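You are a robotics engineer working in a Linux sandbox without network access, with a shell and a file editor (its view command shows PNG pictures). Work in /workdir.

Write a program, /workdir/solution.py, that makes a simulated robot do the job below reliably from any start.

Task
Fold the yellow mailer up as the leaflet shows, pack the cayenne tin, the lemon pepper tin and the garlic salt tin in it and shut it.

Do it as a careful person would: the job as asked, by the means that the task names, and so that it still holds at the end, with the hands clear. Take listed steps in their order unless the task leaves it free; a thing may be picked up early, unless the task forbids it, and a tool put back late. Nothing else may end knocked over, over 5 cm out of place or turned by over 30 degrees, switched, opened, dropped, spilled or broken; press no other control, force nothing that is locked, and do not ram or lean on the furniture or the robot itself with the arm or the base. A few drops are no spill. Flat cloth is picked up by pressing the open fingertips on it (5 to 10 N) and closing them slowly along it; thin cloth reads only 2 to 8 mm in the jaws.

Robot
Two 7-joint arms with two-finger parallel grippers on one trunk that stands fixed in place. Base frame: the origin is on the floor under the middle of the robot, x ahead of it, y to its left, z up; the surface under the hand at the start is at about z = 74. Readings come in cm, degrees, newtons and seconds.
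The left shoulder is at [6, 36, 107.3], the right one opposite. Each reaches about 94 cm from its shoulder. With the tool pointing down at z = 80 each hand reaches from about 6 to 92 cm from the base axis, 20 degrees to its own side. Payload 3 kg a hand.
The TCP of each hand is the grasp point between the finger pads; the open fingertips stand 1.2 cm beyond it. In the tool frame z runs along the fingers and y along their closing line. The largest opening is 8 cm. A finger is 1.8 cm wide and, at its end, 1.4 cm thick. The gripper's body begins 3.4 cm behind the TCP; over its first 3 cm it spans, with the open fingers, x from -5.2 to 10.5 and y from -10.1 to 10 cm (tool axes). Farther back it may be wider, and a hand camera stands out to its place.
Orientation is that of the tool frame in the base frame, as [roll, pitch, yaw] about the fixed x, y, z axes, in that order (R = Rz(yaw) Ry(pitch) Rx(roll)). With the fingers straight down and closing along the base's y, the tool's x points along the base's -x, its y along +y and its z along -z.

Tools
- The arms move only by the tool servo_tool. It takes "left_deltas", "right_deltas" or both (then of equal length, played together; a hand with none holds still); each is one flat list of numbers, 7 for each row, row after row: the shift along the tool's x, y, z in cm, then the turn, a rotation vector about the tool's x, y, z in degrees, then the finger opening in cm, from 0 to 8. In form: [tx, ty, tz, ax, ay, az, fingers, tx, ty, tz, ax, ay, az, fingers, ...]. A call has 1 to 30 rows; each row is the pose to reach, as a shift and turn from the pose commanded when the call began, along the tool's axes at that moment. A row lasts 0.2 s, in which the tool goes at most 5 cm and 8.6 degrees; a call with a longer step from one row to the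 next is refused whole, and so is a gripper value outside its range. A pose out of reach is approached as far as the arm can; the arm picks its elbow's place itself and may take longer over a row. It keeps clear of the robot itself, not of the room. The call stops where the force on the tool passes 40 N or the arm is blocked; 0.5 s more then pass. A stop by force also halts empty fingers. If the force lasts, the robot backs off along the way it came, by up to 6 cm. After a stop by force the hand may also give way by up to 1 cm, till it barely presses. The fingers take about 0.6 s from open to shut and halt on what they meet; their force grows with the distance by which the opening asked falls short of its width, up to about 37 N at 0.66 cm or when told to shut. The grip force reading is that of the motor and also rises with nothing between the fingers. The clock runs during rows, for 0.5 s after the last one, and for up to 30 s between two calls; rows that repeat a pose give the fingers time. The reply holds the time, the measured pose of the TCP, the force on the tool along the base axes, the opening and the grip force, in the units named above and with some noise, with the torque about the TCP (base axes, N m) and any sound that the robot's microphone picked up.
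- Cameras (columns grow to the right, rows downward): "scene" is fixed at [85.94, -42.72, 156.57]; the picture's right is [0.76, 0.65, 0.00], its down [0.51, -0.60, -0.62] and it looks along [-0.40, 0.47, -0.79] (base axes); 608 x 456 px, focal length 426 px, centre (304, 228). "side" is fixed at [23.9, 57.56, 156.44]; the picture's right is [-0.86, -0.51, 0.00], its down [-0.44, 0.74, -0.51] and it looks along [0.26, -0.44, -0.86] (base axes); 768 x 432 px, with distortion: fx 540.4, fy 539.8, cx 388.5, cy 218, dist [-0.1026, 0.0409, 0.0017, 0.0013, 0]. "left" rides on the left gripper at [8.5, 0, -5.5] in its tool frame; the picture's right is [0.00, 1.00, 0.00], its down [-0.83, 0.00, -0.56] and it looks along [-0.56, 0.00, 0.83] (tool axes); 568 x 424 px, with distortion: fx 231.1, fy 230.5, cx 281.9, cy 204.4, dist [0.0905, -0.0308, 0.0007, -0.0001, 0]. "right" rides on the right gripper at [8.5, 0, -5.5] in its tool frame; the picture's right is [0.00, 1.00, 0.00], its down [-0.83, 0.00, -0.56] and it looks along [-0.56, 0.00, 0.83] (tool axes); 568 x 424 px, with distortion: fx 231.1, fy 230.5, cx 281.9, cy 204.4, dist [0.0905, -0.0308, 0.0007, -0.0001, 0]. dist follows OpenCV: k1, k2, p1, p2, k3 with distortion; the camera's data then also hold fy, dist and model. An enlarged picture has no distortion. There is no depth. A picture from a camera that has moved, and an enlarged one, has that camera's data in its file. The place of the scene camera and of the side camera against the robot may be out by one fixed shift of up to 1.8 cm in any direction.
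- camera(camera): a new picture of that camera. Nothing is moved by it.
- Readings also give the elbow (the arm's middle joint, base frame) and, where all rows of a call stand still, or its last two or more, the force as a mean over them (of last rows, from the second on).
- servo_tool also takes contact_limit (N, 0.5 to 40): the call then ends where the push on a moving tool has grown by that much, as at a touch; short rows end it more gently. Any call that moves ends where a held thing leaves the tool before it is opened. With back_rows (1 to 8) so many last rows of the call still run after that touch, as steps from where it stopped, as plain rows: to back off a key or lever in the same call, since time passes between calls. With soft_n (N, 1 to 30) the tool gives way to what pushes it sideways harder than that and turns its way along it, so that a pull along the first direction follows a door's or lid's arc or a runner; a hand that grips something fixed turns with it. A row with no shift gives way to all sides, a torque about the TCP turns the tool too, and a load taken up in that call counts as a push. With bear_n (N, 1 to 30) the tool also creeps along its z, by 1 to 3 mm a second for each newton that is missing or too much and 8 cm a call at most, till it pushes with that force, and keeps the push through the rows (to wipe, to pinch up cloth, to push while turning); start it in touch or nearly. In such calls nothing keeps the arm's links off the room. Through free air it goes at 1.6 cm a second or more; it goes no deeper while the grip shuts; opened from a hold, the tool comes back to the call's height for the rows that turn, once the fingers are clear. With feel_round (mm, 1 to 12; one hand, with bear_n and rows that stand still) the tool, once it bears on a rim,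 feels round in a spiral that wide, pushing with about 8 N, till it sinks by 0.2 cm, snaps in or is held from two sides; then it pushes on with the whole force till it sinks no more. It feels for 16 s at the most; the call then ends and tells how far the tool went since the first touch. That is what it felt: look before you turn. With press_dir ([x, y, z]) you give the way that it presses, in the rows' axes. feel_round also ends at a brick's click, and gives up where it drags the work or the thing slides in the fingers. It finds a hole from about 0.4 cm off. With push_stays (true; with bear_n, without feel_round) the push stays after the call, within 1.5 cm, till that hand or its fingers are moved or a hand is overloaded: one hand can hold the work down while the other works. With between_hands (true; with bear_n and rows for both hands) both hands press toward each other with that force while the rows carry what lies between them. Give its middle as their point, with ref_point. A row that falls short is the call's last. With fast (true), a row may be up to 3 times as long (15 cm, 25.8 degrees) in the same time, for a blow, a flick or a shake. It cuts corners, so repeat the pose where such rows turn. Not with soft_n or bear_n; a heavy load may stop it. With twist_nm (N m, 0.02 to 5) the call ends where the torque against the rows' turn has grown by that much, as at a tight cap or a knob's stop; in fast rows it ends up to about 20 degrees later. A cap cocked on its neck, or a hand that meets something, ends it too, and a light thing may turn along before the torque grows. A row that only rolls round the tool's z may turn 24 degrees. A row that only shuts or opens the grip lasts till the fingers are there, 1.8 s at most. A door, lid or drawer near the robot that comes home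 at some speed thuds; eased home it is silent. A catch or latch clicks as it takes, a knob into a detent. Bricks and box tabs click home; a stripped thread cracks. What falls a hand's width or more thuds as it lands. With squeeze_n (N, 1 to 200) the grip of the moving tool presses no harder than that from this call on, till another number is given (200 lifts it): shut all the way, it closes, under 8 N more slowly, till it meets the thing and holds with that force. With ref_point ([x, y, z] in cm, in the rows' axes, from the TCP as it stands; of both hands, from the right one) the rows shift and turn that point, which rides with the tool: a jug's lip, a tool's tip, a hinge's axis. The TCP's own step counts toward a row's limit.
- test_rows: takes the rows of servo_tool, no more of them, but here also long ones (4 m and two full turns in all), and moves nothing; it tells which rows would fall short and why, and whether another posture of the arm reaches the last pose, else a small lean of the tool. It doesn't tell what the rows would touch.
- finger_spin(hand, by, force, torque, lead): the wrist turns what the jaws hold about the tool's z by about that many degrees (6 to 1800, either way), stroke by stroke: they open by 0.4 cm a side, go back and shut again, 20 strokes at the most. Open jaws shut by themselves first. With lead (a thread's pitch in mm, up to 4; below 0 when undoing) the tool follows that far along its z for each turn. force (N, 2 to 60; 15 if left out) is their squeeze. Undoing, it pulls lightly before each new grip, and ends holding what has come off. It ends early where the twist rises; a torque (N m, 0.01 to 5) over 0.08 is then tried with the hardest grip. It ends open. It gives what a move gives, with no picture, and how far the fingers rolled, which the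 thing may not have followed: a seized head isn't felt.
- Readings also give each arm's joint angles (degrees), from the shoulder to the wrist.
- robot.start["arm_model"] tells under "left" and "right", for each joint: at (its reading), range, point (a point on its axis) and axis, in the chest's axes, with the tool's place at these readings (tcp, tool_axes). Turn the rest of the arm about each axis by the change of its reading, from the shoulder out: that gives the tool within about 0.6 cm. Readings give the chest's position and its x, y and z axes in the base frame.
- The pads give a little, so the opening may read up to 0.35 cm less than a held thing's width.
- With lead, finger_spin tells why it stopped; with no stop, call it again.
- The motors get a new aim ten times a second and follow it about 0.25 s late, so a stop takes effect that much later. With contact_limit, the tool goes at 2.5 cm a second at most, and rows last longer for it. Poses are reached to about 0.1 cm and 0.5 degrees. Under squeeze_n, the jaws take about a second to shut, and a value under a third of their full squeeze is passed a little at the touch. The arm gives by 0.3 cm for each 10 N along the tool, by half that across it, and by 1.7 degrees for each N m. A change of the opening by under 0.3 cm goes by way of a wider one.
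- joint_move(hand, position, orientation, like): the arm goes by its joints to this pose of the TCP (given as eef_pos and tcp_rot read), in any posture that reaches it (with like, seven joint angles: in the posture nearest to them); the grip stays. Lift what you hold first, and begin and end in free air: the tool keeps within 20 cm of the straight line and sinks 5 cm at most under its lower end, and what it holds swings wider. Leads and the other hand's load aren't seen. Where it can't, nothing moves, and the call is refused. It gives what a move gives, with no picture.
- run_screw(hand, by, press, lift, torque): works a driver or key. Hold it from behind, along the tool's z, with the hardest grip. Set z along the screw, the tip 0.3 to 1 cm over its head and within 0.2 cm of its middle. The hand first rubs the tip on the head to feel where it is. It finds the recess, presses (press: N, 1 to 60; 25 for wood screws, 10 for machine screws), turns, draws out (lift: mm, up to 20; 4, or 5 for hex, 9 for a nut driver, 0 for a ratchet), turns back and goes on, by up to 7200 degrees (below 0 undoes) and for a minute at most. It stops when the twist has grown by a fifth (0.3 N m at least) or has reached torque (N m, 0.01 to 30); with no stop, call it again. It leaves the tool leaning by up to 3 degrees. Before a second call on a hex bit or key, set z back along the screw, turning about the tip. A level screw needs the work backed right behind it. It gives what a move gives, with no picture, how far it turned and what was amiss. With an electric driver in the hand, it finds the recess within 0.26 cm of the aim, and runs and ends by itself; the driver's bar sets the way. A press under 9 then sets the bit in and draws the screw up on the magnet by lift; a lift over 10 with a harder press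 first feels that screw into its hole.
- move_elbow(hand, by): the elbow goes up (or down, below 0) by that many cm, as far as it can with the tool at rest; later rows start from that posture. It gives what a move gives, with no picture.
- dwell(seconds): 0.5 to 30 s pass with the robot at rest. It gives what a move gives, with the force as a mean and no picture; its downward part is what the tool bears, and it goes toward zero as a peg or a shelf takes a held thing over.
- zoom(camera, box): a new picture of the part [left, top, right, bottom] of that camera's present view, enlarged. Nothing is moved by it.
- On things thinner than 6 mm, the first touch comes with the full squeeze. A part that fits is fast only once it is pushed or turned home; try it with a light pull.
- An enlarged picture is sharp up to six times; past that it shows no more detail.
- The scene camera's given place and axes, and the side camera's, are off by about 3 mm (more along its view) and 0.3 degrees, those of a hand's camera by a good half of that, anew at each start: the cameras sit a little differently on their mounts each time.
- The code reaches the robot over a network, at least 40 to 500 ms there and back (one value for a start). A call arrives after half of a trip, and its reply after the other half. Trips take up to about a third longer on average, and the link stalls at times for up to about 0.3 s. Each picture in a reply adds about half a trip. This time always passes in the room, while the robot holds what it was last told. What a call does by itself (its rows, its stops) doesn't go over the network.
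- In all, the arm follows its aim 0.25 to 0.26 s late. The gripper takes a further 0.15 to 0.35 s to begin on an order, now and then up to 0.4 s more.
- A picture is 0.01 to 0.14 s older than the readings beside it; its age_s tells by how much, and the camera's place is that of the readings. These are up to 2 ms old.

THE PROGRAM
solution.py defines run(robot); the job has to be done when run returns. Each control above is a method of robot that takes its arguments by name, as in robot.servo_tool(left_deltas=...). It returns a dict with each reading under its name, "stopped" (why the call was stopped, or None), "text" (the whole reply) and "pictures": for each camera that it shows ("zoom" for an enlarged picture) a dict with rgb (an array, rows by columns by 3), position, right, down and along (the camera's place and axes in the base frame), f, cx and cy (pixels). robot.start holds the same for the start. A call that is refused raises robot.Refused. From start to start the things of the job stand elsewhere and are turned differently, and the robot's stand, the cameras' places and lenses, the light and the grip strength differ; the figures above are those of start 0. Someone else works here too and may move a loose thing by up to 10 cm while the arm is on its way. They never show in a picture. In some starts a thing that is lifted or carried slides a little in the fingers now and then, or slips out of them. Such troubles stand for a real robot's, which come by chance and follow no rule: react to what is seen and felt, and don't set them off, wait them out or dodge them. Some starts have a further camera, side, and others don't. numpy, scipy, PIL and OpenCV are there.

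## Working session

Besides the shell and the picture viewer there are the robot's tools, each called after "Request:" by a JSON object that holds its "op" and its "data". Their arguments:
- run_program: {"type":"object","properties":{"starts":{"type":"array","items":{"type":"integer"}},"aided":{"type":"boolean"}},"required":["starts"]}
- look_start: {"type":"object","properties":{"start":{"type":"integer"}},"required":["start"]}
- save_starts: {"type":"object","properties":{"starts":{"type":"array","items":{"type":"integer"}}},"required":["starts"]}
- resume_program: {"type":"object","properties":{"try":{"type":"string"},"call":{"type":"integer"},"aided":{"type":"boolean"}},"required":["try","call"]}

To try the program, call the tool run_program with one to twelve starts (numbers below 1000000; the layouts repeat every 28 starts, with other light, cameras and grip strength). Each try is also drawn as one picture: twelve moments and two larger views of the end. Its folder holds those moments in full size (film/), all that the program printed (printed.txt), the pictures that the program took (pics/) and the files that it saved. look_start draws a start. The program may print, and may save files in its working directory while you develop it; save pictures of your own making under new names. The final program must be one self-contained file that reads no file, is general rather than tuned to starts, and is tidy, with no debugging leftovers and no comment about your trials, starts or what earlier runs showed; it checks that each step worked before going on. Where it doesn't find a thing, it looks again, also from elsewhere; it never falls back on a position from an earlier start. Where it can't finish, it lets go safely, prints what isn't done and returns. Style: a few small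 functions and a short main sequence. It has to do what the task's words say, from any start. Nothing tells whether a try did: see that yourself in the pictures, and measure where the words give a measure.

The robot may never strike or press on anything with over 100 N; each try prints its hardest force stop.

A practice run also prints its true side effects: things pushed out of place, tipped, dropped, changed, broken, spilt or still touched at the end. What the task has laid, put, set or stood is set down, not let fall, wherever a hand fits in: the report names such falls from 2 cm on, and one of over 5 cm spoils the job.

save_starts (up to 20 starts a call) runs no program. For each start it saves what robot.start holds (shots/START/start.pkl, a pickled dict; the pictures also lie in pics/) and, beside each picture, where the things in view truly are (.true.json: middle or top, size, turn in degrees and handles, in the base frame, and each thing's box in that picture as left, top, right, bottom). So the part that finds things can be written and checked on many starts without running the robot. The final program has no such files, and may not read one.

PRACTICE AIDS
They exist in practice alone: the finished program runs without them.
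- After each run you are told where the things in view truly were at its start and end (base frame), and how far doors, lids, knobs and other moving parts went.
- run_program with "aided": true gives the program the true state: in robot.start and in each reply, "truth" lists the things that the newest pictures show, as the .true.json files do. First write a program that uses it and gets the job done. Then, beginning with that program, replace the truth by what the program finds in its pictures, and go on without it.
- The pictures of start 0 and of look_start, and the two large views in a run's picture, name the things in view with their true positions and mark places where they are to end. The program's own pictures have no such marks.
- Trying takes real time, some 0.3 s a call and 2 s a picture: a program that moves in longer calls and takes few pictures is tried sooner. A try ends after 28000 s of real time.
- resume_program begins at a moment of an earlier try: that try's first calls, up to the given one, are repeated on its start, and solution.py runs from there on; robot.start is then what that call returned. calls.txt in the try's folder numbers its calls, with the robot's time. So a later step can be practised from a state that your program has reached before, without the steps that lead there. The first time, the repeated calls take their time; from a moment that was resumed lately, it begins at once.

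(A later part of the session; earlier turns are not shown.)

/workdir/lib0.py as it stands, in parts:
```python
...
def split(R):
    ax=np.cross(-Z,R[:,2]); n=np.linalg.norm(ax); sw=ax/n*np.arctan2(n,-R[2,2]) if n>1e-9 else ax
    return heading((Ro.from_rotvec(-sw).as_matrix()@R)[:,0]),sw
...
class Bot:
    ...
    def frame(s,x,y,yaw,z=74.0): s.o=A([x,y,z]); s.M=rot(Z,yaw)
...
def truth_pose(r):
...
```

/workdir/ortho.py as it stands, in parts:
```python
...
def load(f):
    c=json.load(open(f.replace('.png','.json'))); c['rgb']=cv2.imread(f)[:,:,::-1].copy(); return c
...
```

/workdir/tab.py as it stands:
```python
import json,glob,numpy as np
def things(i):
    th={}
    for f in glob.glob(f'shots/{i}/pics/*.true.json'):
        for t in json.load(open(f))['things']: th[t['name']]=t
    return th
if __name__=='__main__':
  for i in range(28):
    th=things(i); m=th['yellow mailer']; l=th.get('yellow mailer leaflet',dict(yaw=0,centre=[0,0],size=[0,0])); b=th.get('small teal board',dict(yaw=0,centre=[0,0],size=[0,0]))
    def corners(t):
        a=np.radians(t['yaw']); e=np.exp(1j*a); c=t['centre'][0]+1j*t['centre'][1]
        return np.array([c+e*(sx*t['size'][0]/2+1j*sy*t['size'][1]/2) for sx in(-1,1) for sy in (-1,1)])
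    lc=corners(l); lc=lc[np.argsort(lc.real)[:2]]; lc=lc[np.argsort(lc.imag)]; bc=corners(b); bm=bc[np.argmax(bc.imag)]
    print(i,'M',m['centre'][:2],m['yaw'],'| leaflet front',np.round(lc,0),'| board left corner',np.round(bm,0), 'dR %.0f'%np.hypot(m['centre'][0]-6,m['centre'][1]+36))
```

View /workdir/pics/a.jpg

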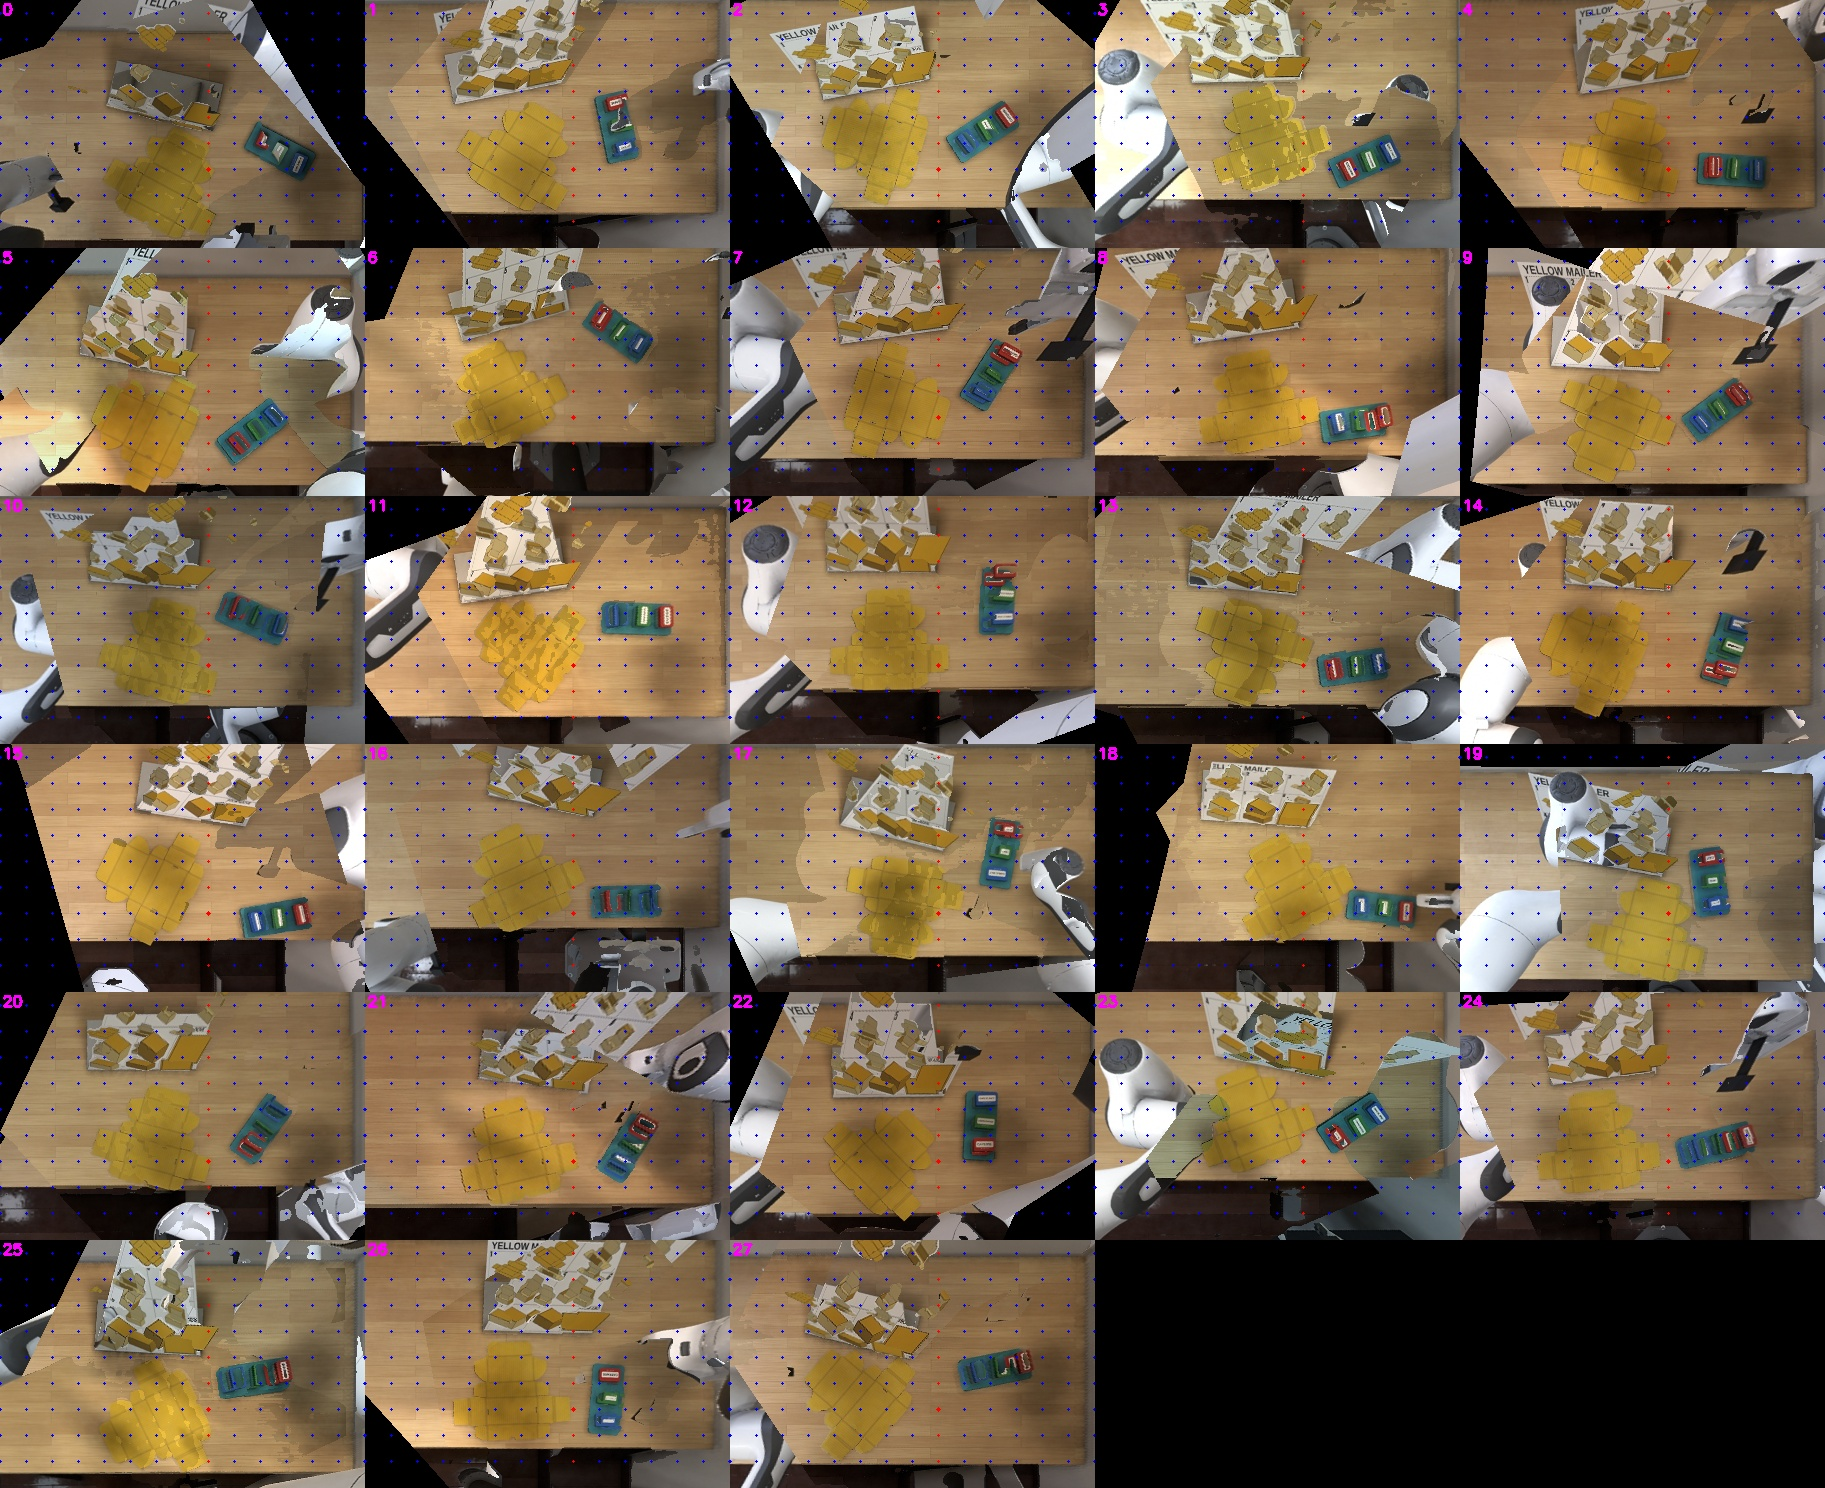

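```bash
mkdir -p /workdir/src && cd /workdir && cat > src/1_base.py <<'E'
"""Fold the yellow mailer, pack the three tins in it and shut it.

Lengths are in cm and angles in degrees. Most places are given in the mailer's own frame: the
origin is on the table under the middle of its floor, u runs to its right, v towards its lid.
"""
import re

import cv2
import numpy as np
from scipy.optimize import least_squares
from scipy.spatial.transform import Rotation

X, Y, Z = np.eye(3)
LEFT, RIGHT = -1, 1
NAME = {LEFT: 'left', RIGHT: 'right'}
SHOULDER = {LEFT: np.array([6, 36, 107.3]), RIGHT: np.array([6, -36, 107.3])}
TABLE = 74.0
TIP = 1.2
DOWN = np.diag([1.0, -1.0, -1.0])


class Failed(Exception):
    """A step did not work."""


# ---------------------------------------------------------------- geometry

def vec(*parts):
    return np.array(parts, float)


def cos(angle):
    return np.cos(np.radians(angle))


def sin(angle):
    return np.sin(np.radians(angle))


def wrap(angle):
    return (angle + 180) % 360 - 180


def heading(direction):
    return np.degrees(np.arctan2(direction[1], direction[0]))


def ray(outward, elevation):
    """The level direction `outward`, raised by `elevation`."""
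    return cos(elevation) * outward + sin(elevation) * Z


def turned(axis, angle):
    return Rotation.from_rotvec(np.radians(angle) * axis).as_matrix()


def hand(camera, lean=0, toward=None):
    """Tool axes: fingers down, camera at that heading, leaning to the camera or to `toward`."""
    toward = camera if toward is None else toward
    return turned(vec(-sin(toward), cos(toward), 0), lean) @ turned(Z, camera) @ DOWN


def twist_and_swing(axes):
    """Split tool axes into the camera's heading and the lean as a rotation vector."""
    axis = np.cross(-Z, axes[:, 2])
    size = np.linalg.norm(axis)
    swing = axis * np.arctan2(size, -axes[2, 2]) / max(size, 1e-9)
    return heading(Rotation.from_rotvec(-swing).apply(axes[:, 0])), swing


def placed(pose, points):
    """Points of a thing that stands on the table at pose (x, y, yaw), in the base frame."""
    return np.asarray(points, float) @ turned(Z, pose[2]).T + [pose[0], pose[1], TABLE]


def corner(axes, normal):
    """From the shut fingertips' corner that meets a face with this normal to their middle."""
    return sum(np.clip(4 * axes[:, i] @ normal, -1, 1) * half * axes[:, i]
               for i, half in ((0, 0.9), (1, 1.4)))


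E
cat > src/3_see.py <<'E'
# ---------------------------------------------------------------- pictures

class View:
    """One picture with its camera; `fix` corrects how the camera sits on its mount."""

    def __init__(self, picture, fix):
        self.picture, self.fix = picture, fix
        self.rgb = picture['rgb'].astype(np.float32)
        red, green, blue = cv2.split(cv2.GaussianBlur(self.rgb, (0, 0), 0.8) + 4)
        self.yellow = np.clip((1 - blue / green - 0.6) * 8, -1, 1) * (red > 0.9 * green)
        self.contrast = 0.45 * green - blue

    def camera(self):
        axes = np.array([self.picture[name] for name in ('right', 'down', 'along')]).T
        return (self.picture['position'] + axes @ self.fix[:3],
                axes @ Rotation.from_rotvec(self.fix[3:], degrees=True).as_matrix())

    def pixels(self, points):
        place, axes = self.camera()
        x, y, depth = np.moveaxis((points - place) @ axes, -1, 0)
        x, y = (np.clip(c / np.maximum(depth, 0.1), -2, 2) for c in (x, y))
        k1, k2, p1, p2, k3 = self.picture.get('dist', np.zeros(5))
        r2 = x * x + y * y
        gain = 1 + np.polyval([k3, k2, k1, 0], np.minimum(r2, 2.5))
        x, y = (x * gain + 2 * p1 * x * y + p2 * (r2 + 2 * x * x),
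                y * gain + 2 * p2 * x * y + p1 * (r2 + 2 * y * y))
        c = self.picture
        return np.stack([c['cx'] + c['f'] * x, c['cy'] + c.get('fy', c['f']) * y], -1) - 0.5

    def at(self, image, points):
        return sample(image, self.pixels(points))


def sample(image, pixels):
    """The image's values at a table of pixel places; zero outside it."""
    return cv2.remap(image, pixels.astype(np.float32), None, cv2.INTER_LINEAR)


def edges(*lines):
    """Samples (point, direction, way inward) along lines given as (from, to, way inward)."""
    rows = []
    for start, end, inward in lines:
        start, end, inward = vec(*start), vec(*end), vec(*inward)
        length = np.linalg.norm(end - start)
        count = int(length / 0.5)
        rows += [(start + (end - start) * (i + 0.5) / count, (end - start) / length,
                  inward / np.linalg.norm(inward)) for i in range(count)]
    return np.array(rows)


def flat_edges(*corners):
    """Edges of card that lies on the table; its corners are given anticlockwise."""
    return edges(*[((*a, 0.14), (*b, 0.14), (a[1] - b[1], b[0] - a[0], 0))
                   for a, b in zip(corners, corners[1:])])


def on_side(side, samples):
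    return samples * [side, 1, 1]


def both_sides(*samples):
    return np.concatenate([on_side(side, s) for side in NAME for s in samples])


def search(view, model, score_image, guess, reach, turn, spacing):
    """The pose on a grid round `guess` at which the model's edges best frame the colour."""
    points, _, inward = np.moveaxis(model[::max(1, len(model) // 120)], 1, 0)
    steps = np.arange(-reach, reach + 0.01, spacing)
    shifts = np.stack(np.meshgrid(steps, steps, [0]), -1).reshape(-1, 1, 3)
    best = (-np.inf, guess)
    for yaw in guess[2] + np.arange(-turn, turn + 0.01, 4 * spacing):
        inner, outer = (view.at(score_image, placed((*guess[:2], yaw), points + way * inward) + shifts)
                        for way in (spacing + 0.2, -spacing - 0.2))
        score = (inner - outer).mean(1)
        k = score.argmax()
        if score[k] > best[0]:
            best = (score[k], vec(*guess[:2] + shifts[k, 0, :2], yaw))
    return best[1]


def match(view, model, pose, reach):
    """Find the yellow's rim near each model sample: (points, pixels, pixel normals per cm)."""
    points, along, inward = np.moveaxis(model, 1, 0)
    at, ahead, inner = (view.pixels(placed(pose, points + 0.1 * way)) for way in (0, along, inward))
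    normal = (ahead - at) @ [[0, 1], [-1, 0]]
    normal /= np.linalg.norm(normal, axis=1, keepdims=True) + 1e-9
    normal *= np.sign(((at - inner) * normal).sum(1, keepdims=True))
    scale = view.picture['f'] / np.linalg.norm(placed(pose, points) - view.camera()[0], axis=1)
    steps = np.arange(-24, 24.01, 0.25)
    lines = at[:, None] + steps[:, None] * normal[:, None]
    yellow, contrast = sample(view.yellow, lines), sample(view.contrast, lines)
    fall = np.roll(contrast, 4, 1) - np.roll(contrast, -4, 1)
    rim = (np.roll(yellow, 12, 1) > 0.3) & (np.roll(yellow, -12, 1) < -0.3)
    fall *= rim & (np.abs(steps) < np.minimum(reach * scale + 1, 20)[:, None])
    found = fall.max(1) > 8
    pixels = at + steps[fall.argmax(1), None] * normal
    return points[found], pixels[found], (normal / scale[:, None])[found]


def misses(view, pose, points, pixels, normals):
    return ((view.pixels(placed(pose, points)) - pixels) * normals).sum(1)


def refine(view, model, pose):
    """The best pose near this one, and how many samples hold it in its weakest direction."""
    for reach in (0.8, 0.5, 0.3):
        matches = match(view, model, pose, reach)
        if len(matches[0]) < 12:
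            return pose, 0
        fit = least_squares(lambda p: misses(view, p, *matches), pose, loss='cauchy', f_scale=reach / 4)
        pose = fit.x
    good = fit.jac[np.abs(fit.fun) < 0.12] * [1, 1, 6]
    return pose, np.linalg.eigvalsh(good.T @ good)[0]


SIDE_WALL = np.concatenate([flat_edges((14.5, -5.25), (15.7, -5.25)), flat_edges((15.7, 5.25), (14.5, 5.25)),
                            flat_edges((16.5, -4.85), (22.15, -4.6), (22.15, -1.1)),
                            flat_edges((22.15, 1.1), (22.15, 4.6), (16.5, 4.85))])
FRONT_WALL = np.concatenate([flat_edges((1.3, -11.05), (9.5, -11.05)),
                             flat_edges((9.6, -10.8), (11.8, -10.7), (14.25, -9.25), (14.25, -5.6))])
LID = np.concatenate([flat_edges((14.25, 5.6), (14.25, 9.25), (11.8, 10.7)),
                      flat_edges((10.5, 12), (12.3, 13.5), (13.7, 15.3), (13.7, 18.6), (8.72, 20.4)),
                      flat_edges((8.3, 21.1), (8.3, 24.3)), flat_edges((6.3, 26.3), (0, 26.3))])
BLANK = both_sides(SIDE_WALL, FRONT_WALL, LID)


E
cat > tv.py <<'E'
import pickle,time,json,glob,sys
exec(open('src/1_base.py').read()); exec(open('src/3_see.py').read())
from lib0 import truth_pose
from tab import things
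np.set_printoptions(precision=2,suppress=True,linewidth=150)
acc=0;cnt=0
S=24; u,v=np.meshgrid(np.arange(-24*S,24*S)/S,-np.arange(-28*S,13*S)/S)
for s in range(28):
    d=pickle.load(open(f'shots/{s}/start.pkl','rb')); th=things(s); tp=np.array(truth_pose({'truth':list(th.values())}))
    V=View(d['pictures']['left'],np.zeros(6)); t=time.time()
    p=search(V,BLANK,V.yellow,vec(52,18,0),22,180,2); p=search(V,BLANK,V.yellow,p,2,8,0.5); p,q=refine(V,BLANK,p)
    e=p-tp; e[2]=wrap(e[2]); print(s,e,round(q),th['yellow mailer']['foot_top_z'],round(time.time()-t,2))
    if q>20:
        P=placed(p,np.stack([u,v,0*u+0.2],-1)); im=V.at(V.rgb,P); ok=V.at(np.ones_like(V.yellow),P)>0.99; w=ok*(25/np.linalg.norm(P-V.camera()[0],axis=-1))**4
        acc=acc+im*w[...,None]; cnt=cnt+w
im=np.ascontiguousarray((acc/(cnt[...,None]+1e-9)).astype('u1')[:,:,::-1])
for P in BLANK[:,0]: cv2.circle(im,(int(round((P[0]+24)*S)),int(round((28-P[1])*S))),1,(0,0,255),-1)
cv2.imwrite('pics/a.png',im)
E
python3 tv.py; python3 -c "
import pickle;d=pickle.load(open('/workdir/shots/3/start.pkl','rb'));print(d.keys());print({k:v for k,v in d['pictures']['left'].items() if k!='rgb'})"
```

```text
0 [-0.26  0.08 -0.05] 1 [74.0, 74.3] 1.08
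1 [ 0.07 -0.07 -0.32] 8 [74.0, 74.3] 1.15
2 [-0.02  0.23 -0.15] 5 [74.0, 74.3] 0.81
3 [-0.06  0.13 -0.01] 18 [74.0, 74.3] 1.02
4 [ 0.27 -0.22 -0.31] 23 [74.0, 74.3] 0.78
5 [-0.03  0.22 -0.01] 4 [74.0, 74.3] 0.7
6 [ 0.09  0.01 -0.11] 12 [74.0, 74.3] 0.75
7 [-0.16 -0.06  0.51] 2 [74.0, 74.3] 0.78
8 [ 0.23  0.01 -0.28] 10 [74.0, 74.3] 0.74
9 [0.01 0.1  0.18] 7 [74.0, 74.3] 0.73
10 [-0.51 -0.6   0.69] 0 [74.0, 74.3] 0.7
11 [ 0.16 -0.02 -0.14] 8 [74.0, 74.3] 0.74
12 [-0.01  0.06 -0.1 ] 4 [74.0, 74.3] 0.79
13 [-0.01 -0.02 -0.12] 1 [74.0, 74.3] 0.72
14 [-0.03  0.1  -0.21] 9 [74.0, 74.3] 0.75
15 [ 0.02 -0.15 -0.01] 4 [74.0, 74.3] 0.64
16 [-0.3  -0.4   0.02] 0 [74.0, 74.3] 0.52
17 [ 0.18 -0.03  0.27] 10 [74.0, 74.3] 0.6
18 [-0.2  -0.1   0.01] 13 [74.0, 74.3] 0.62
19 [  27.57   10.02 -178.45] 0 [74.0, 74.3] 0.78
20 [ 0.07  0.02 -0.38] 9 [74.0, 74.3] 0.79
21 [ 0.11  0.29 -0.03] 4 [74.0, 74.3] 0.8
22 [ 0.08  0.22 -0.03] 11 [74.0, 74.3] 0.63
23 [-0.05 -0.27  0.21] 6 [74.0, 74.3] 0.67
24 [-0.15 -0.31  0.78] 0 [74.0, 74.3] 0.62
25 [ 0.12 -0.48  0.2 ] 5 [74.0, 74.3] 0.77
26 [ 0.25 -0.09 -0.05] 13 [74.0, 74.3] 0.78
27 [-0.28  0.16  0.86] 0 [74.0, 74.3] 0.72
dict_keys(['stopped', 'text', 'time', 'left_eef_pos', 'left_tcp_rot', 'left_force', 'left_moment', 'left_grip_width', 'left_finger_force', 'left_joint angles', 'left_elbow', 'right_eef_pos', 'right_tcp_rot', 'right_force', 'right_moment', 'right_grip_width', 'right_finger_force', 'right_joint angles', 'right_elbow', 'chest position', 'chest axes', 'pictures', 'arm_model'])
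{'position': array([ 53.48,  19.92, 109.68]), 'right': array([-9.e-04,  1.e+00, -2.e-04]), 'down': array([8.272e-01, 8.000e-04, 5.619e-01]), 'along': array([ 5.619e-01,  4.000e-04, -8.272e-01]), 'f': 231.1, 'cx': 281.9, 'cy': 204.4, 'fy': 230.5, 'dist': array([ 0.0905, -0.0308,  0.0007, -0.0001,  0.    ]), 'model': 'radial', 'age_s': 0.041}
```

View /workdir/pics/a.png

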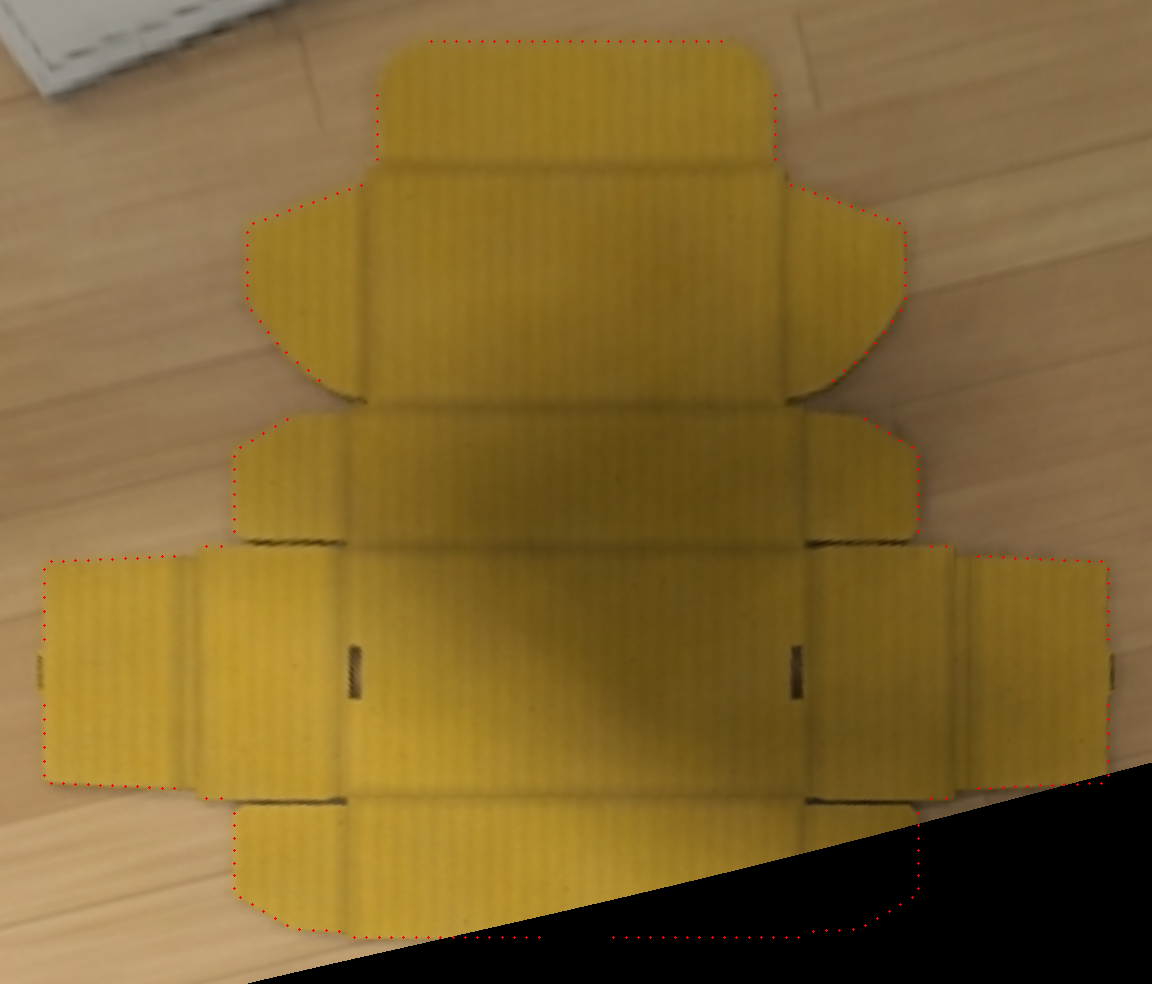

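```bash
cd /workdir && cat > tv2.py <<'E'
import pickle,time,json,glob,sys
exec(open('src/1_base.py').read()); exec(open('src/3_see.py').read())
from lib0 import truth_pose
from tab import things
np.set_printoptions(precision=2,suppress=True,linewidth=150)
for s in range(28):
    d=pickle.load(open(f'shots/{s}/start.pkl','rb')); th=things(s); tp=np.array(truth_pose({'truth':list(th.values())}))
    V=View(d['pictures']['left'],np.zeros(6))
    p,q=refine(V,BLANK,tp)
    P,_,I=np.moveaxis(BLANK,1,0); a,b=(V.at(V.rgb,placed(p,P+w*I)[None])[0] for w in (1,-1)); ok=(a.min(1)>0)&(b.min(1)>0)
    f=lambda c:np.percentile(c[ok,2]/c[ok,1],[5,50,95]); g=lambda c:np.median(c[ok,1]/c[ok,0])
    m=match(V,BLANK,p,0.3); r=misses(V,p,*m)
    print(s,ok.sum(),len(r),'card',f(a),round(g(a),2),'wood',f(b),round(g(b),2),'res %.3f %.3f'%(np.median(r),np.median(np.abs(r))),np.median(b[ok],0))
E
python3 tv2.py
```

```text
0 68 29 card [0.31 0.34 0.37] 0.8 wood [0.69 0.71 0.75] 0.83 res 0.000 0.065 [145.55 120.65  85.91]
1 237 85 card [0.32 0.34 0.38] 0.81 wood [0.69 0.72 0.77] 0.84 res 0.057 0.097 [142.58 119.21  85.12]
2 179 111 card [0.31 0.34 0.37] 0.79 wood [0.68 0.71 0.75] 0.81 res 0.051 0.094 [170.74 138.    96.06]
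3 175 128 card [0.31 0.33 0.36] 0.75 wood [0.66 0.69 0.75] 0.77 res 0.050 0.083 [196.92 151.15 103.81]
4 187 152 card [0.28 0.32 0.37] 0.79 wood [0.66 0.68 0.72] 0.81 res -0.040 0.048 [146.06 119.62  81.82]
5 137 80 card [0.28 0.33 0.38] 0.77 wood [0.65 0.69 0.72] 0.78 res 0.000 0.041 [172.12 136.75  95.  ]
6 199 159 card [0.3  0.33 0.36] 0.8 wood [0.65 0.68 0.73] 0.82 res -0.045 0.111 [178.03 146.87  99.69]
7 155 59 card [0.32 0.35 0.38] 0.79 wood [0.68 0.71 0.74] 0.81 res -0.042 0.101 [157.74 127.71  90.62]
8 119 118 card [0.27 0.3  0.32] 0.73 wood [0.63 0.65 0.73] 0.75 res -0.038 0.040 [163.83 123.88  80.33]
9 138 65 card [0.32 0.34 0.38] 0.79 wood [0.66 0.68 0.73] 0.81 res 0.039 0.078 [181.88 146.14  99.38]
10 122 12 card [0.33 0.36 0.4 ] 0.83 wood [0.72 0.75 0.78] 0.85 res 0.022 0.083 [146.41 122.25  91.04]
11 137 108 card [0.28 0.32 0.36] 0.77 wood [0.65 0.68 0.7 ] 0.81 res -0.041 0.052 [168.35 137.2   93.98]
12 157 81 card [0.32 0.34 0.39] 0.79 wood [0.68 0.7  0.76] 0.82 res 0.097 0.102 [181.92 149.29 105.48]
13 173 33 card [0.33 0.36 0.39] 0.84 wood [0.7  0.72 0.75] 0.86 res 0.000 0.089 [167.7  142.58 102.  ]
14 145 125 card [0.28 0.31 0.34] 0.78 wood [0.66 0.68 0.7 ] 0.79 res -0.040 0.078 [151.35 119.51  80.91]
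15 164 96 card [0.31 0.34 0.37] 0.78 wood [0.67 0.69 0.73] 0.79 res -0.021 0.089 [185.   147.59 101.5 ]
16 198 0 card [0.36 0.39 0.42] 0.86 wood [0.75 0.77 0.8 ] 0.88 res nan nan [151.31 132.64 101.77]
17 181 147 card [0.3  0.33 0.36] 0.83 wood [0.64 0.66 0.68] 0.85 res -0.070 0.105 [171.59 145.79  95.06]
18 248 170 card [0.31 0.33 0.37] 0.78 wood [0.66 0.68 0.84] 0.8 res 0.000 0.093 [177.31 141.74  95.54]
19 53 0 card [0.34 0.37 0.4 ] 0.86 wood [0.74 0.76 0.78] 0.87 res nan nan [126.41 109.91  83.25]
20 215 103 card [0.31 0.34 0.38] 0.81 wood [0.68 0.71 0.76] 0.84 res 0.089 0.094 [148.8  125.03  87.61]
21 179 75 card [0.32 0.35 0.37] 0.81 wood [0.69 0.7  0.73] 0.82 res 0.086 0.127 [171.   139.91  97.  ]
22 159 117 card [0.29 0.32 0.37] 0.77 wood [0.66 0.68 0.7 ] 0.78 res -0.042 0.048 [159.75 124.91  84.92]
23 248 169 card [0.3  0.32 0.35] 0.8 wood [0.66 0.68 0.72] 0.81 res -0.161 0.161 [144.46 115.73  77.71]
24 151 8 card [0.34 0.37 0.4 ] 0.79 wood [0.72 0.74 0.77] 0.81 res 0.190 0.190 [170.34 136.39 100.74]
25 103 82 card [0.3  0.33 0.36] 0.81 wood [0.66 0.68 0.71] 0.83 res -0.034 0.078 [184.16 153.94 104.  ]
26 196 118 card [0.3  0.34 0.37] 0.83 wood [0.69 0.71 0.72] 0.85 res 0.000 0.048 [152.58 131.02  91.58]
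27 159 17 card [0.33 0.36 0.4 ] 0.79 wood [0.72 0.75 0.89] 0.81 res 0.000 0.045 [144.91 115.18  85.63]
numpy/_core/fromnumeric.py:3860: RuntimeWarning: Mean of empty slice.
  return _methods._mean(a, axis=axis, dtype=dtype,
numpy/_core/_methods.py:144: RuntimeWarning: invalid value encountered in scalar divide
  ret = ret.dtype.type(ret / rcount)
```

```bash
cd /workdir && sed -i 's|np.clip((1 - blue / green - 0.6) \* 8, -1, 1) \* (red > 0.9 \* green)|np.where(red > 0.9 * green, np.clip((0.53 - blue / green) * 8, -1, 1), -1)|; s|0.45 \* green - blue|0.53 * green - blue|' src/3_see.py && python3 tv.py && python3 tv2.py | awk '{print $1,$2,$3,$15,$16,$17}' | paste - - - 
```

```text
0 [-0.12  0.25 -0.33] 11 [74.0, 74.3] 0.93
1 [-0.12 -0.07 -0.02] 28 [74.0, 74.3] 0.73
2 [ 0.    0.21 -0.07] 18 [74.0, 74.3] 0.57
3 [-0.03  0.11 -0.05] 36 [74.0, 74.3] 0.57
4 [ 0.26 -0.21 -0.25] 33 [74.0, 74.3] 0.58
5 [0.   0.21 0.08] 22 [74.0, 74.3] 0.72
6 [ 0.02  0.1  -0.27] 8 [74.0, 74.3] 0.64
7 [0.16 0.02 0.06] 13 [74.0, 74.3] 0.61
8 [ 0.24 -0.02 -0.18] 11 [74.0, 74.3] 0.57
9 [0.11 0.09 0.13] 51 [74.0, 74.3] 0.57
10 [-0.05 -0.22  0.26] 12 [74.0, 74.3] 0.57
11 [ 0.22 -0.07 -0.12] 12 [74.0, 74.3] 0.55
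12 [ 0.06 -0.02  0.17] 29 [74.0, 74.3] 0.58
13 [ 0.2   0.13 -0.01] 47 [74.0, 74.3] 0.57
14 [-0.04 -0.05  0.08] 10 [74.0, 74.3] 0.81
15 [ 0.01 -0.32  0.36] 10 [74.0, 74.3] 0.65
16 [ 0.05 -0.25 -0.07] 26 [74.0, 74.3] 0.58
17 [ 0.23 -0.04  0.2 ] 11 [74.0, 74.3] 0.59
18 [-0.31 -0.1   0.08] 14 [74.0, 74.3] 0.59
19 [  27.02    7.45 -178.  ] 2 [74.0, 74.3] 0.68
20 [ 0.04 -0.06 -0.14] 52 [74.0, 74.3] 0.63
21 [0.08 0.22 0.03] 18 [74.0, 74.3] 0.6
22 [0.1  0.16 0.08] 13 [74.0, 74.3] 0.56
23 [-0.3  -0.07  0.  ] 12 [74.0, 74.3] 0.61
24 [ 0.19  0.07 -0.22] 14 [74.0, 74.3] 0.64
25 [ 0.19 -0.5   0.18] 11 [74.0, 74.3] 0.59
26 [ 0.23 -0.16 -0.02] 19 [74.0, 74.3] 0.59
27 [-0.12  0.17 -0.01] 9 [74.0, 74.3] 0.66
0 69 75 0.000 0.033 [144.11	1 235 243 -0.050 0.054 [142.	2 179 180 -0.047 0.048 [171.48
3 175 176 0.000 0.048 [196.88	4 187 203 -0.047 0.049 [146.	5 137 138 0.000 0.041 [172.53
6 198 204 -0.168 0.168 [178.17	7 156 158 -0.048 0.050 [158.48	8 119 120 -0.038 0.040 [164.18
9 138 141 0.000 0.038 [181.89	10 122 124 res -0.042 0.063	11 137 140 res -0.043 0.049
12 157 157 -0.045 0.049 [182.	13 173 176 0.000 0.045 [167.87	14 145 146 res -0.043 0.077
15 162 166 -0.091 0.093 [184.09	16 198 202 res 0.050 0.052	17 180 181 -0.086 0.126 [171.16
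18 248 248 -0.101 0.105 [177.04	19 53 57 res -0.039 0.069	20 216 218 0.000 0.044 [148.47
21 179 180 -0.085 0.086 [170.78	22 159 161 res -0.048 0.084	23 246 248 -0.184 0.184 [143.96
24 154 160 res -0.048 0.062	25 103 105 res -0.039 0.066	26 196 196 -0.088 0.090 [152.3
27 159 162 res -0.092 0.092		
```

View /workdir/pics/a.png

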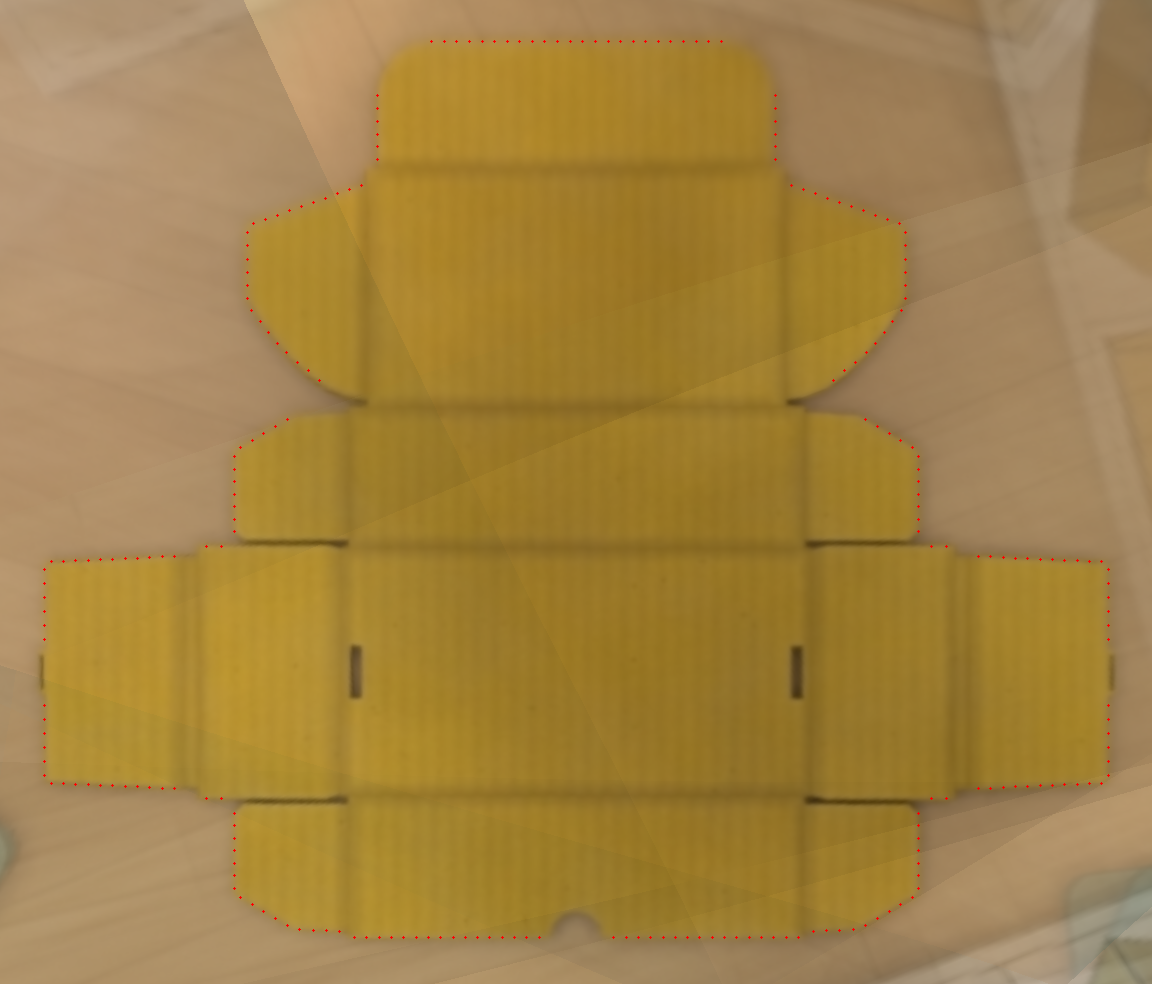

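```bash
cd /workdir && cat runs/*/printed.txt | grep -oE '(stopped in row|row [0-9]+|the force|the held|short by|heard|out of reach|blocked|leant|contact|touch)[^\[]{0,110}' | sed -E 's/-?[0-9]+(\.[0-9]+)?/N/g' | cut -c1-120 | sort | uniq -c | sort -rn | head -30; grep -h -E 'shut|grip' runs/07[1-7]*/printed.txt | cut -c1-110 | head -24; tail -5 runs/081*/calls.txt | cut -c1-200
```

```text
     29 stopped in row N (left hand): the force on the tool passed its limit at N N (the readings are from after the stop); the 
     16 out of reach, approached as far as the arm can: row N (row N: the arm would meet the other arm; short by N cm and N de
     12 stopped in row N (right hand): the force on the tool passed its limit at N N (the readings are from after the stop); the
      3 stopped in row N (left hand): the held thing left the tool; the commanded pose is now the measured one M=N,N,N lbe
      3 out of reach, approached as far as the arm can: row N (row N: joint N at its end (N is at the shoulder); short by N cm a
      2 stopped in row N (right hand): the force on the tool changed by as muc
      2 stopped in row N (left hand): the force on the tool changed by as much as was asked; the commanded pose now lies on the 
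      2 out of reach, approached as far as the arm can: row N 
      2 heard: click M=N,N,N riw=N rwt=N
      2 heard: click 
      1 touch t=N R tip
      1 touch t=N L tip
      1 stopped in row N (right hand): the held thing left the tool; the commanded pose is now the measured one 
      1 stopped in row N (right hand): the force on the tool changed by as much as was asked; the commanded pose now lies on the
      1 stopped in row N (left hand): the held thing left the tool; the commanded pose is now the measured one bw=N lbe=N lfe=N 
      1 stopped in row N (left hand): the held thing left the tool; the commanded pose is now the measured one M=N,N,N liw
      1 stopped in row N (left hand): the held thing left the tool; the commanded pose is now the measured one 
      1 stopped in row N (left hand): the force on the tool passed its limit a
      1 row N, N, N, N, N, N, N, N, N, N, N, N, N, N, N, N (row N: the arm would meet the other arm; short 
      1 row N, N, N, N, N, N, N, N, N (row N: the arm would meet the other arm; short by N cm and N degrees; n
      1 row N steps farther than a row can; nothing moved
      1 out of reach, approached as far as the arm can: row N (row N: the arm would meet the robot's body; short by N cm and N
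      1 out of reach, approached as far as the arm can: row N (row N: the arm is stretched; short by N cm and N degrees) MN
      1 out of reach, approached as far as the arm can: row N (row N: the arm is stretched; short by N cm and N degrees) M=N
      1 out of reach, approached as far as the arm can: row N (row N: joint N, N at its end (N is at the shoulder); short by N c
      1 leant on something, up to N N stopped in row N (right hand): the arm was blocked; the commanded pose is now the me
      1 leant on something, up to N N stopped in row N (right hand): the arm was blocked; the commanded pose is now the m
      1 leant on something, up to N N stopped in row N (right hand): the arm was blocked (forearm on something outside); t
      1 leant on something, up to N N hardest press of base, trunk or arm so far: N N stopped in row N (right hand): th
      1 leant on something, up to N N hardest press of base, trunk or arm so far: N N M=N,N,N l=N rbe=N rlwg=N
[28] shut R[ 6.56 -5.8   8.63] F[-0.3  0.3  2.5] g0.3 M=52.4,22.1,-23.7 tilt33 bw=69 fw=23 l=-29 rbe=-4 row=1
[57] shut L[-9.57 -1.18  2.03] d[-0.07 -0.18 -0.32] F[-2.4  1.  -3.5] g0.86 M=50.0,24.2,-89.5 bw=74 lbe=90 lfe
[24] shut L[-9.49 -1.11  2.17] d[ 0.01 -0.11 -0.18] F[-2.5  1.6 -1.6] g0.89 M=50.0,24.3,-89.6 bw=82 lbe=90 lfe
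[32] shut L[-6.42 -5.28  3.94] F[0.  2.3 0.3] g0.28 M=49.9,24.4,-89.6
[58] shut R[ 9.47 -1.06  2.17] d[-0.03 -0.06 -0.18] F[ 0.3 -0.9 -2.6] g0.91 M=50.1,29.2,-89.7 rbe=90 rfe=90 ri
[12] shut R[ 9.47 -1.83  3.9 ] F[ 2.3 -0.4  0.7] g0.93 rbe=90 rfe=90 riw=92
[28] shut L[-4.34 13.82 15.21] d[ 0.15 -0.21  0.02] F[ 1.5 -2.3 -0.5] g0.26 M=49.1,22.2,-90.1 l=-38 tf=27
[2] grip R[ 17.19 -37.72   1.66] g4.81 
[12] grip R[  0.65 -33.67   1.78] d[0.18 0.14 0.14] g4.79 
[22] grip R[  8.61 -35.77   1.67] g4.82 
[5] grip R[46.42 14.36  1.55] g4.79 
[13] grip R[40.83 -1.76  1.59] g4.83 
[21] grip R[43.94  6.29  1.61] F[-0.6 -1.2  2.7] g4.78 
[3] grip R[43.88  6.26  1.48] g4.83 
197 471.1 s servo_tool
198 473.2 s servo_tool
199 477.8 s servo_tool
200 488.3 s dwell
201 488.4 s zoom
```

```bash
cd /workdir && python3 - <<'E'
import cv2,numpy as np,glob,pickle,json
ims=[]
exec(open('src/1_base.py').read()); exec(open('src/3_see.py').read())
from tab import things
np.set_printoptions(precision=2,suppress=True,linewidth=170)
for s in range(28):
    d=pickle.load(open(f'shots/{s}/start.pkl','rb')); V=View(d['pictures']['right'],np.zeros(6)); th=things(s); o=[]
    for n in ('cayenne tin','lemon pepper tin','garlic salt tin','small teal board'):
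        t=th[n]; pose=(*t['centre'][:2],t['yaw'])
        P=[(u,v,2.4) for u in np.linspace(-2.5,2.5,5) for v in (-2,2)] if 'tin' in n else [(u,v,0.8) for u in (-5.2,5.2) for v in np.linspace(-11,11,5)]
        c=V.at(V.rgb,placed(pose,P)[None])[0]; c=c[c.min(1)>0]; o.append(np.median(c,0).round().astype(int) if len(c)>3 else '-')
    if s%2==0 or s in(19,): print(s,*o)
    t=th['small teal board']; pose=(*t['centre'][:2],t['yaw']); u,v=np.meshgrid(np.arange(-8,8,1/12),-np.arange(-15,15,1/12))
    if s<16: ims.append(V.at(V.rgb,placed(pose,np.stack([u,v,0*u+2.4],-1))).astype('u1')[:,:,::-1])
cv2.imwrite('pics/a.jpg',np.vstack([np.hstack(ims[:8]),np.hstack(ims[8:])]))
E
```

```text
0 [137  41  34] [49 91 47] [32 48 78] [44 81 81]
2 [131  38  31] [ 60 117  61] [ 89 121 176] [ 62 111 115]Traceback (most recent call last):
  File "<stdin>", line 9, in <module>
KeyError: 'small teal board'
```

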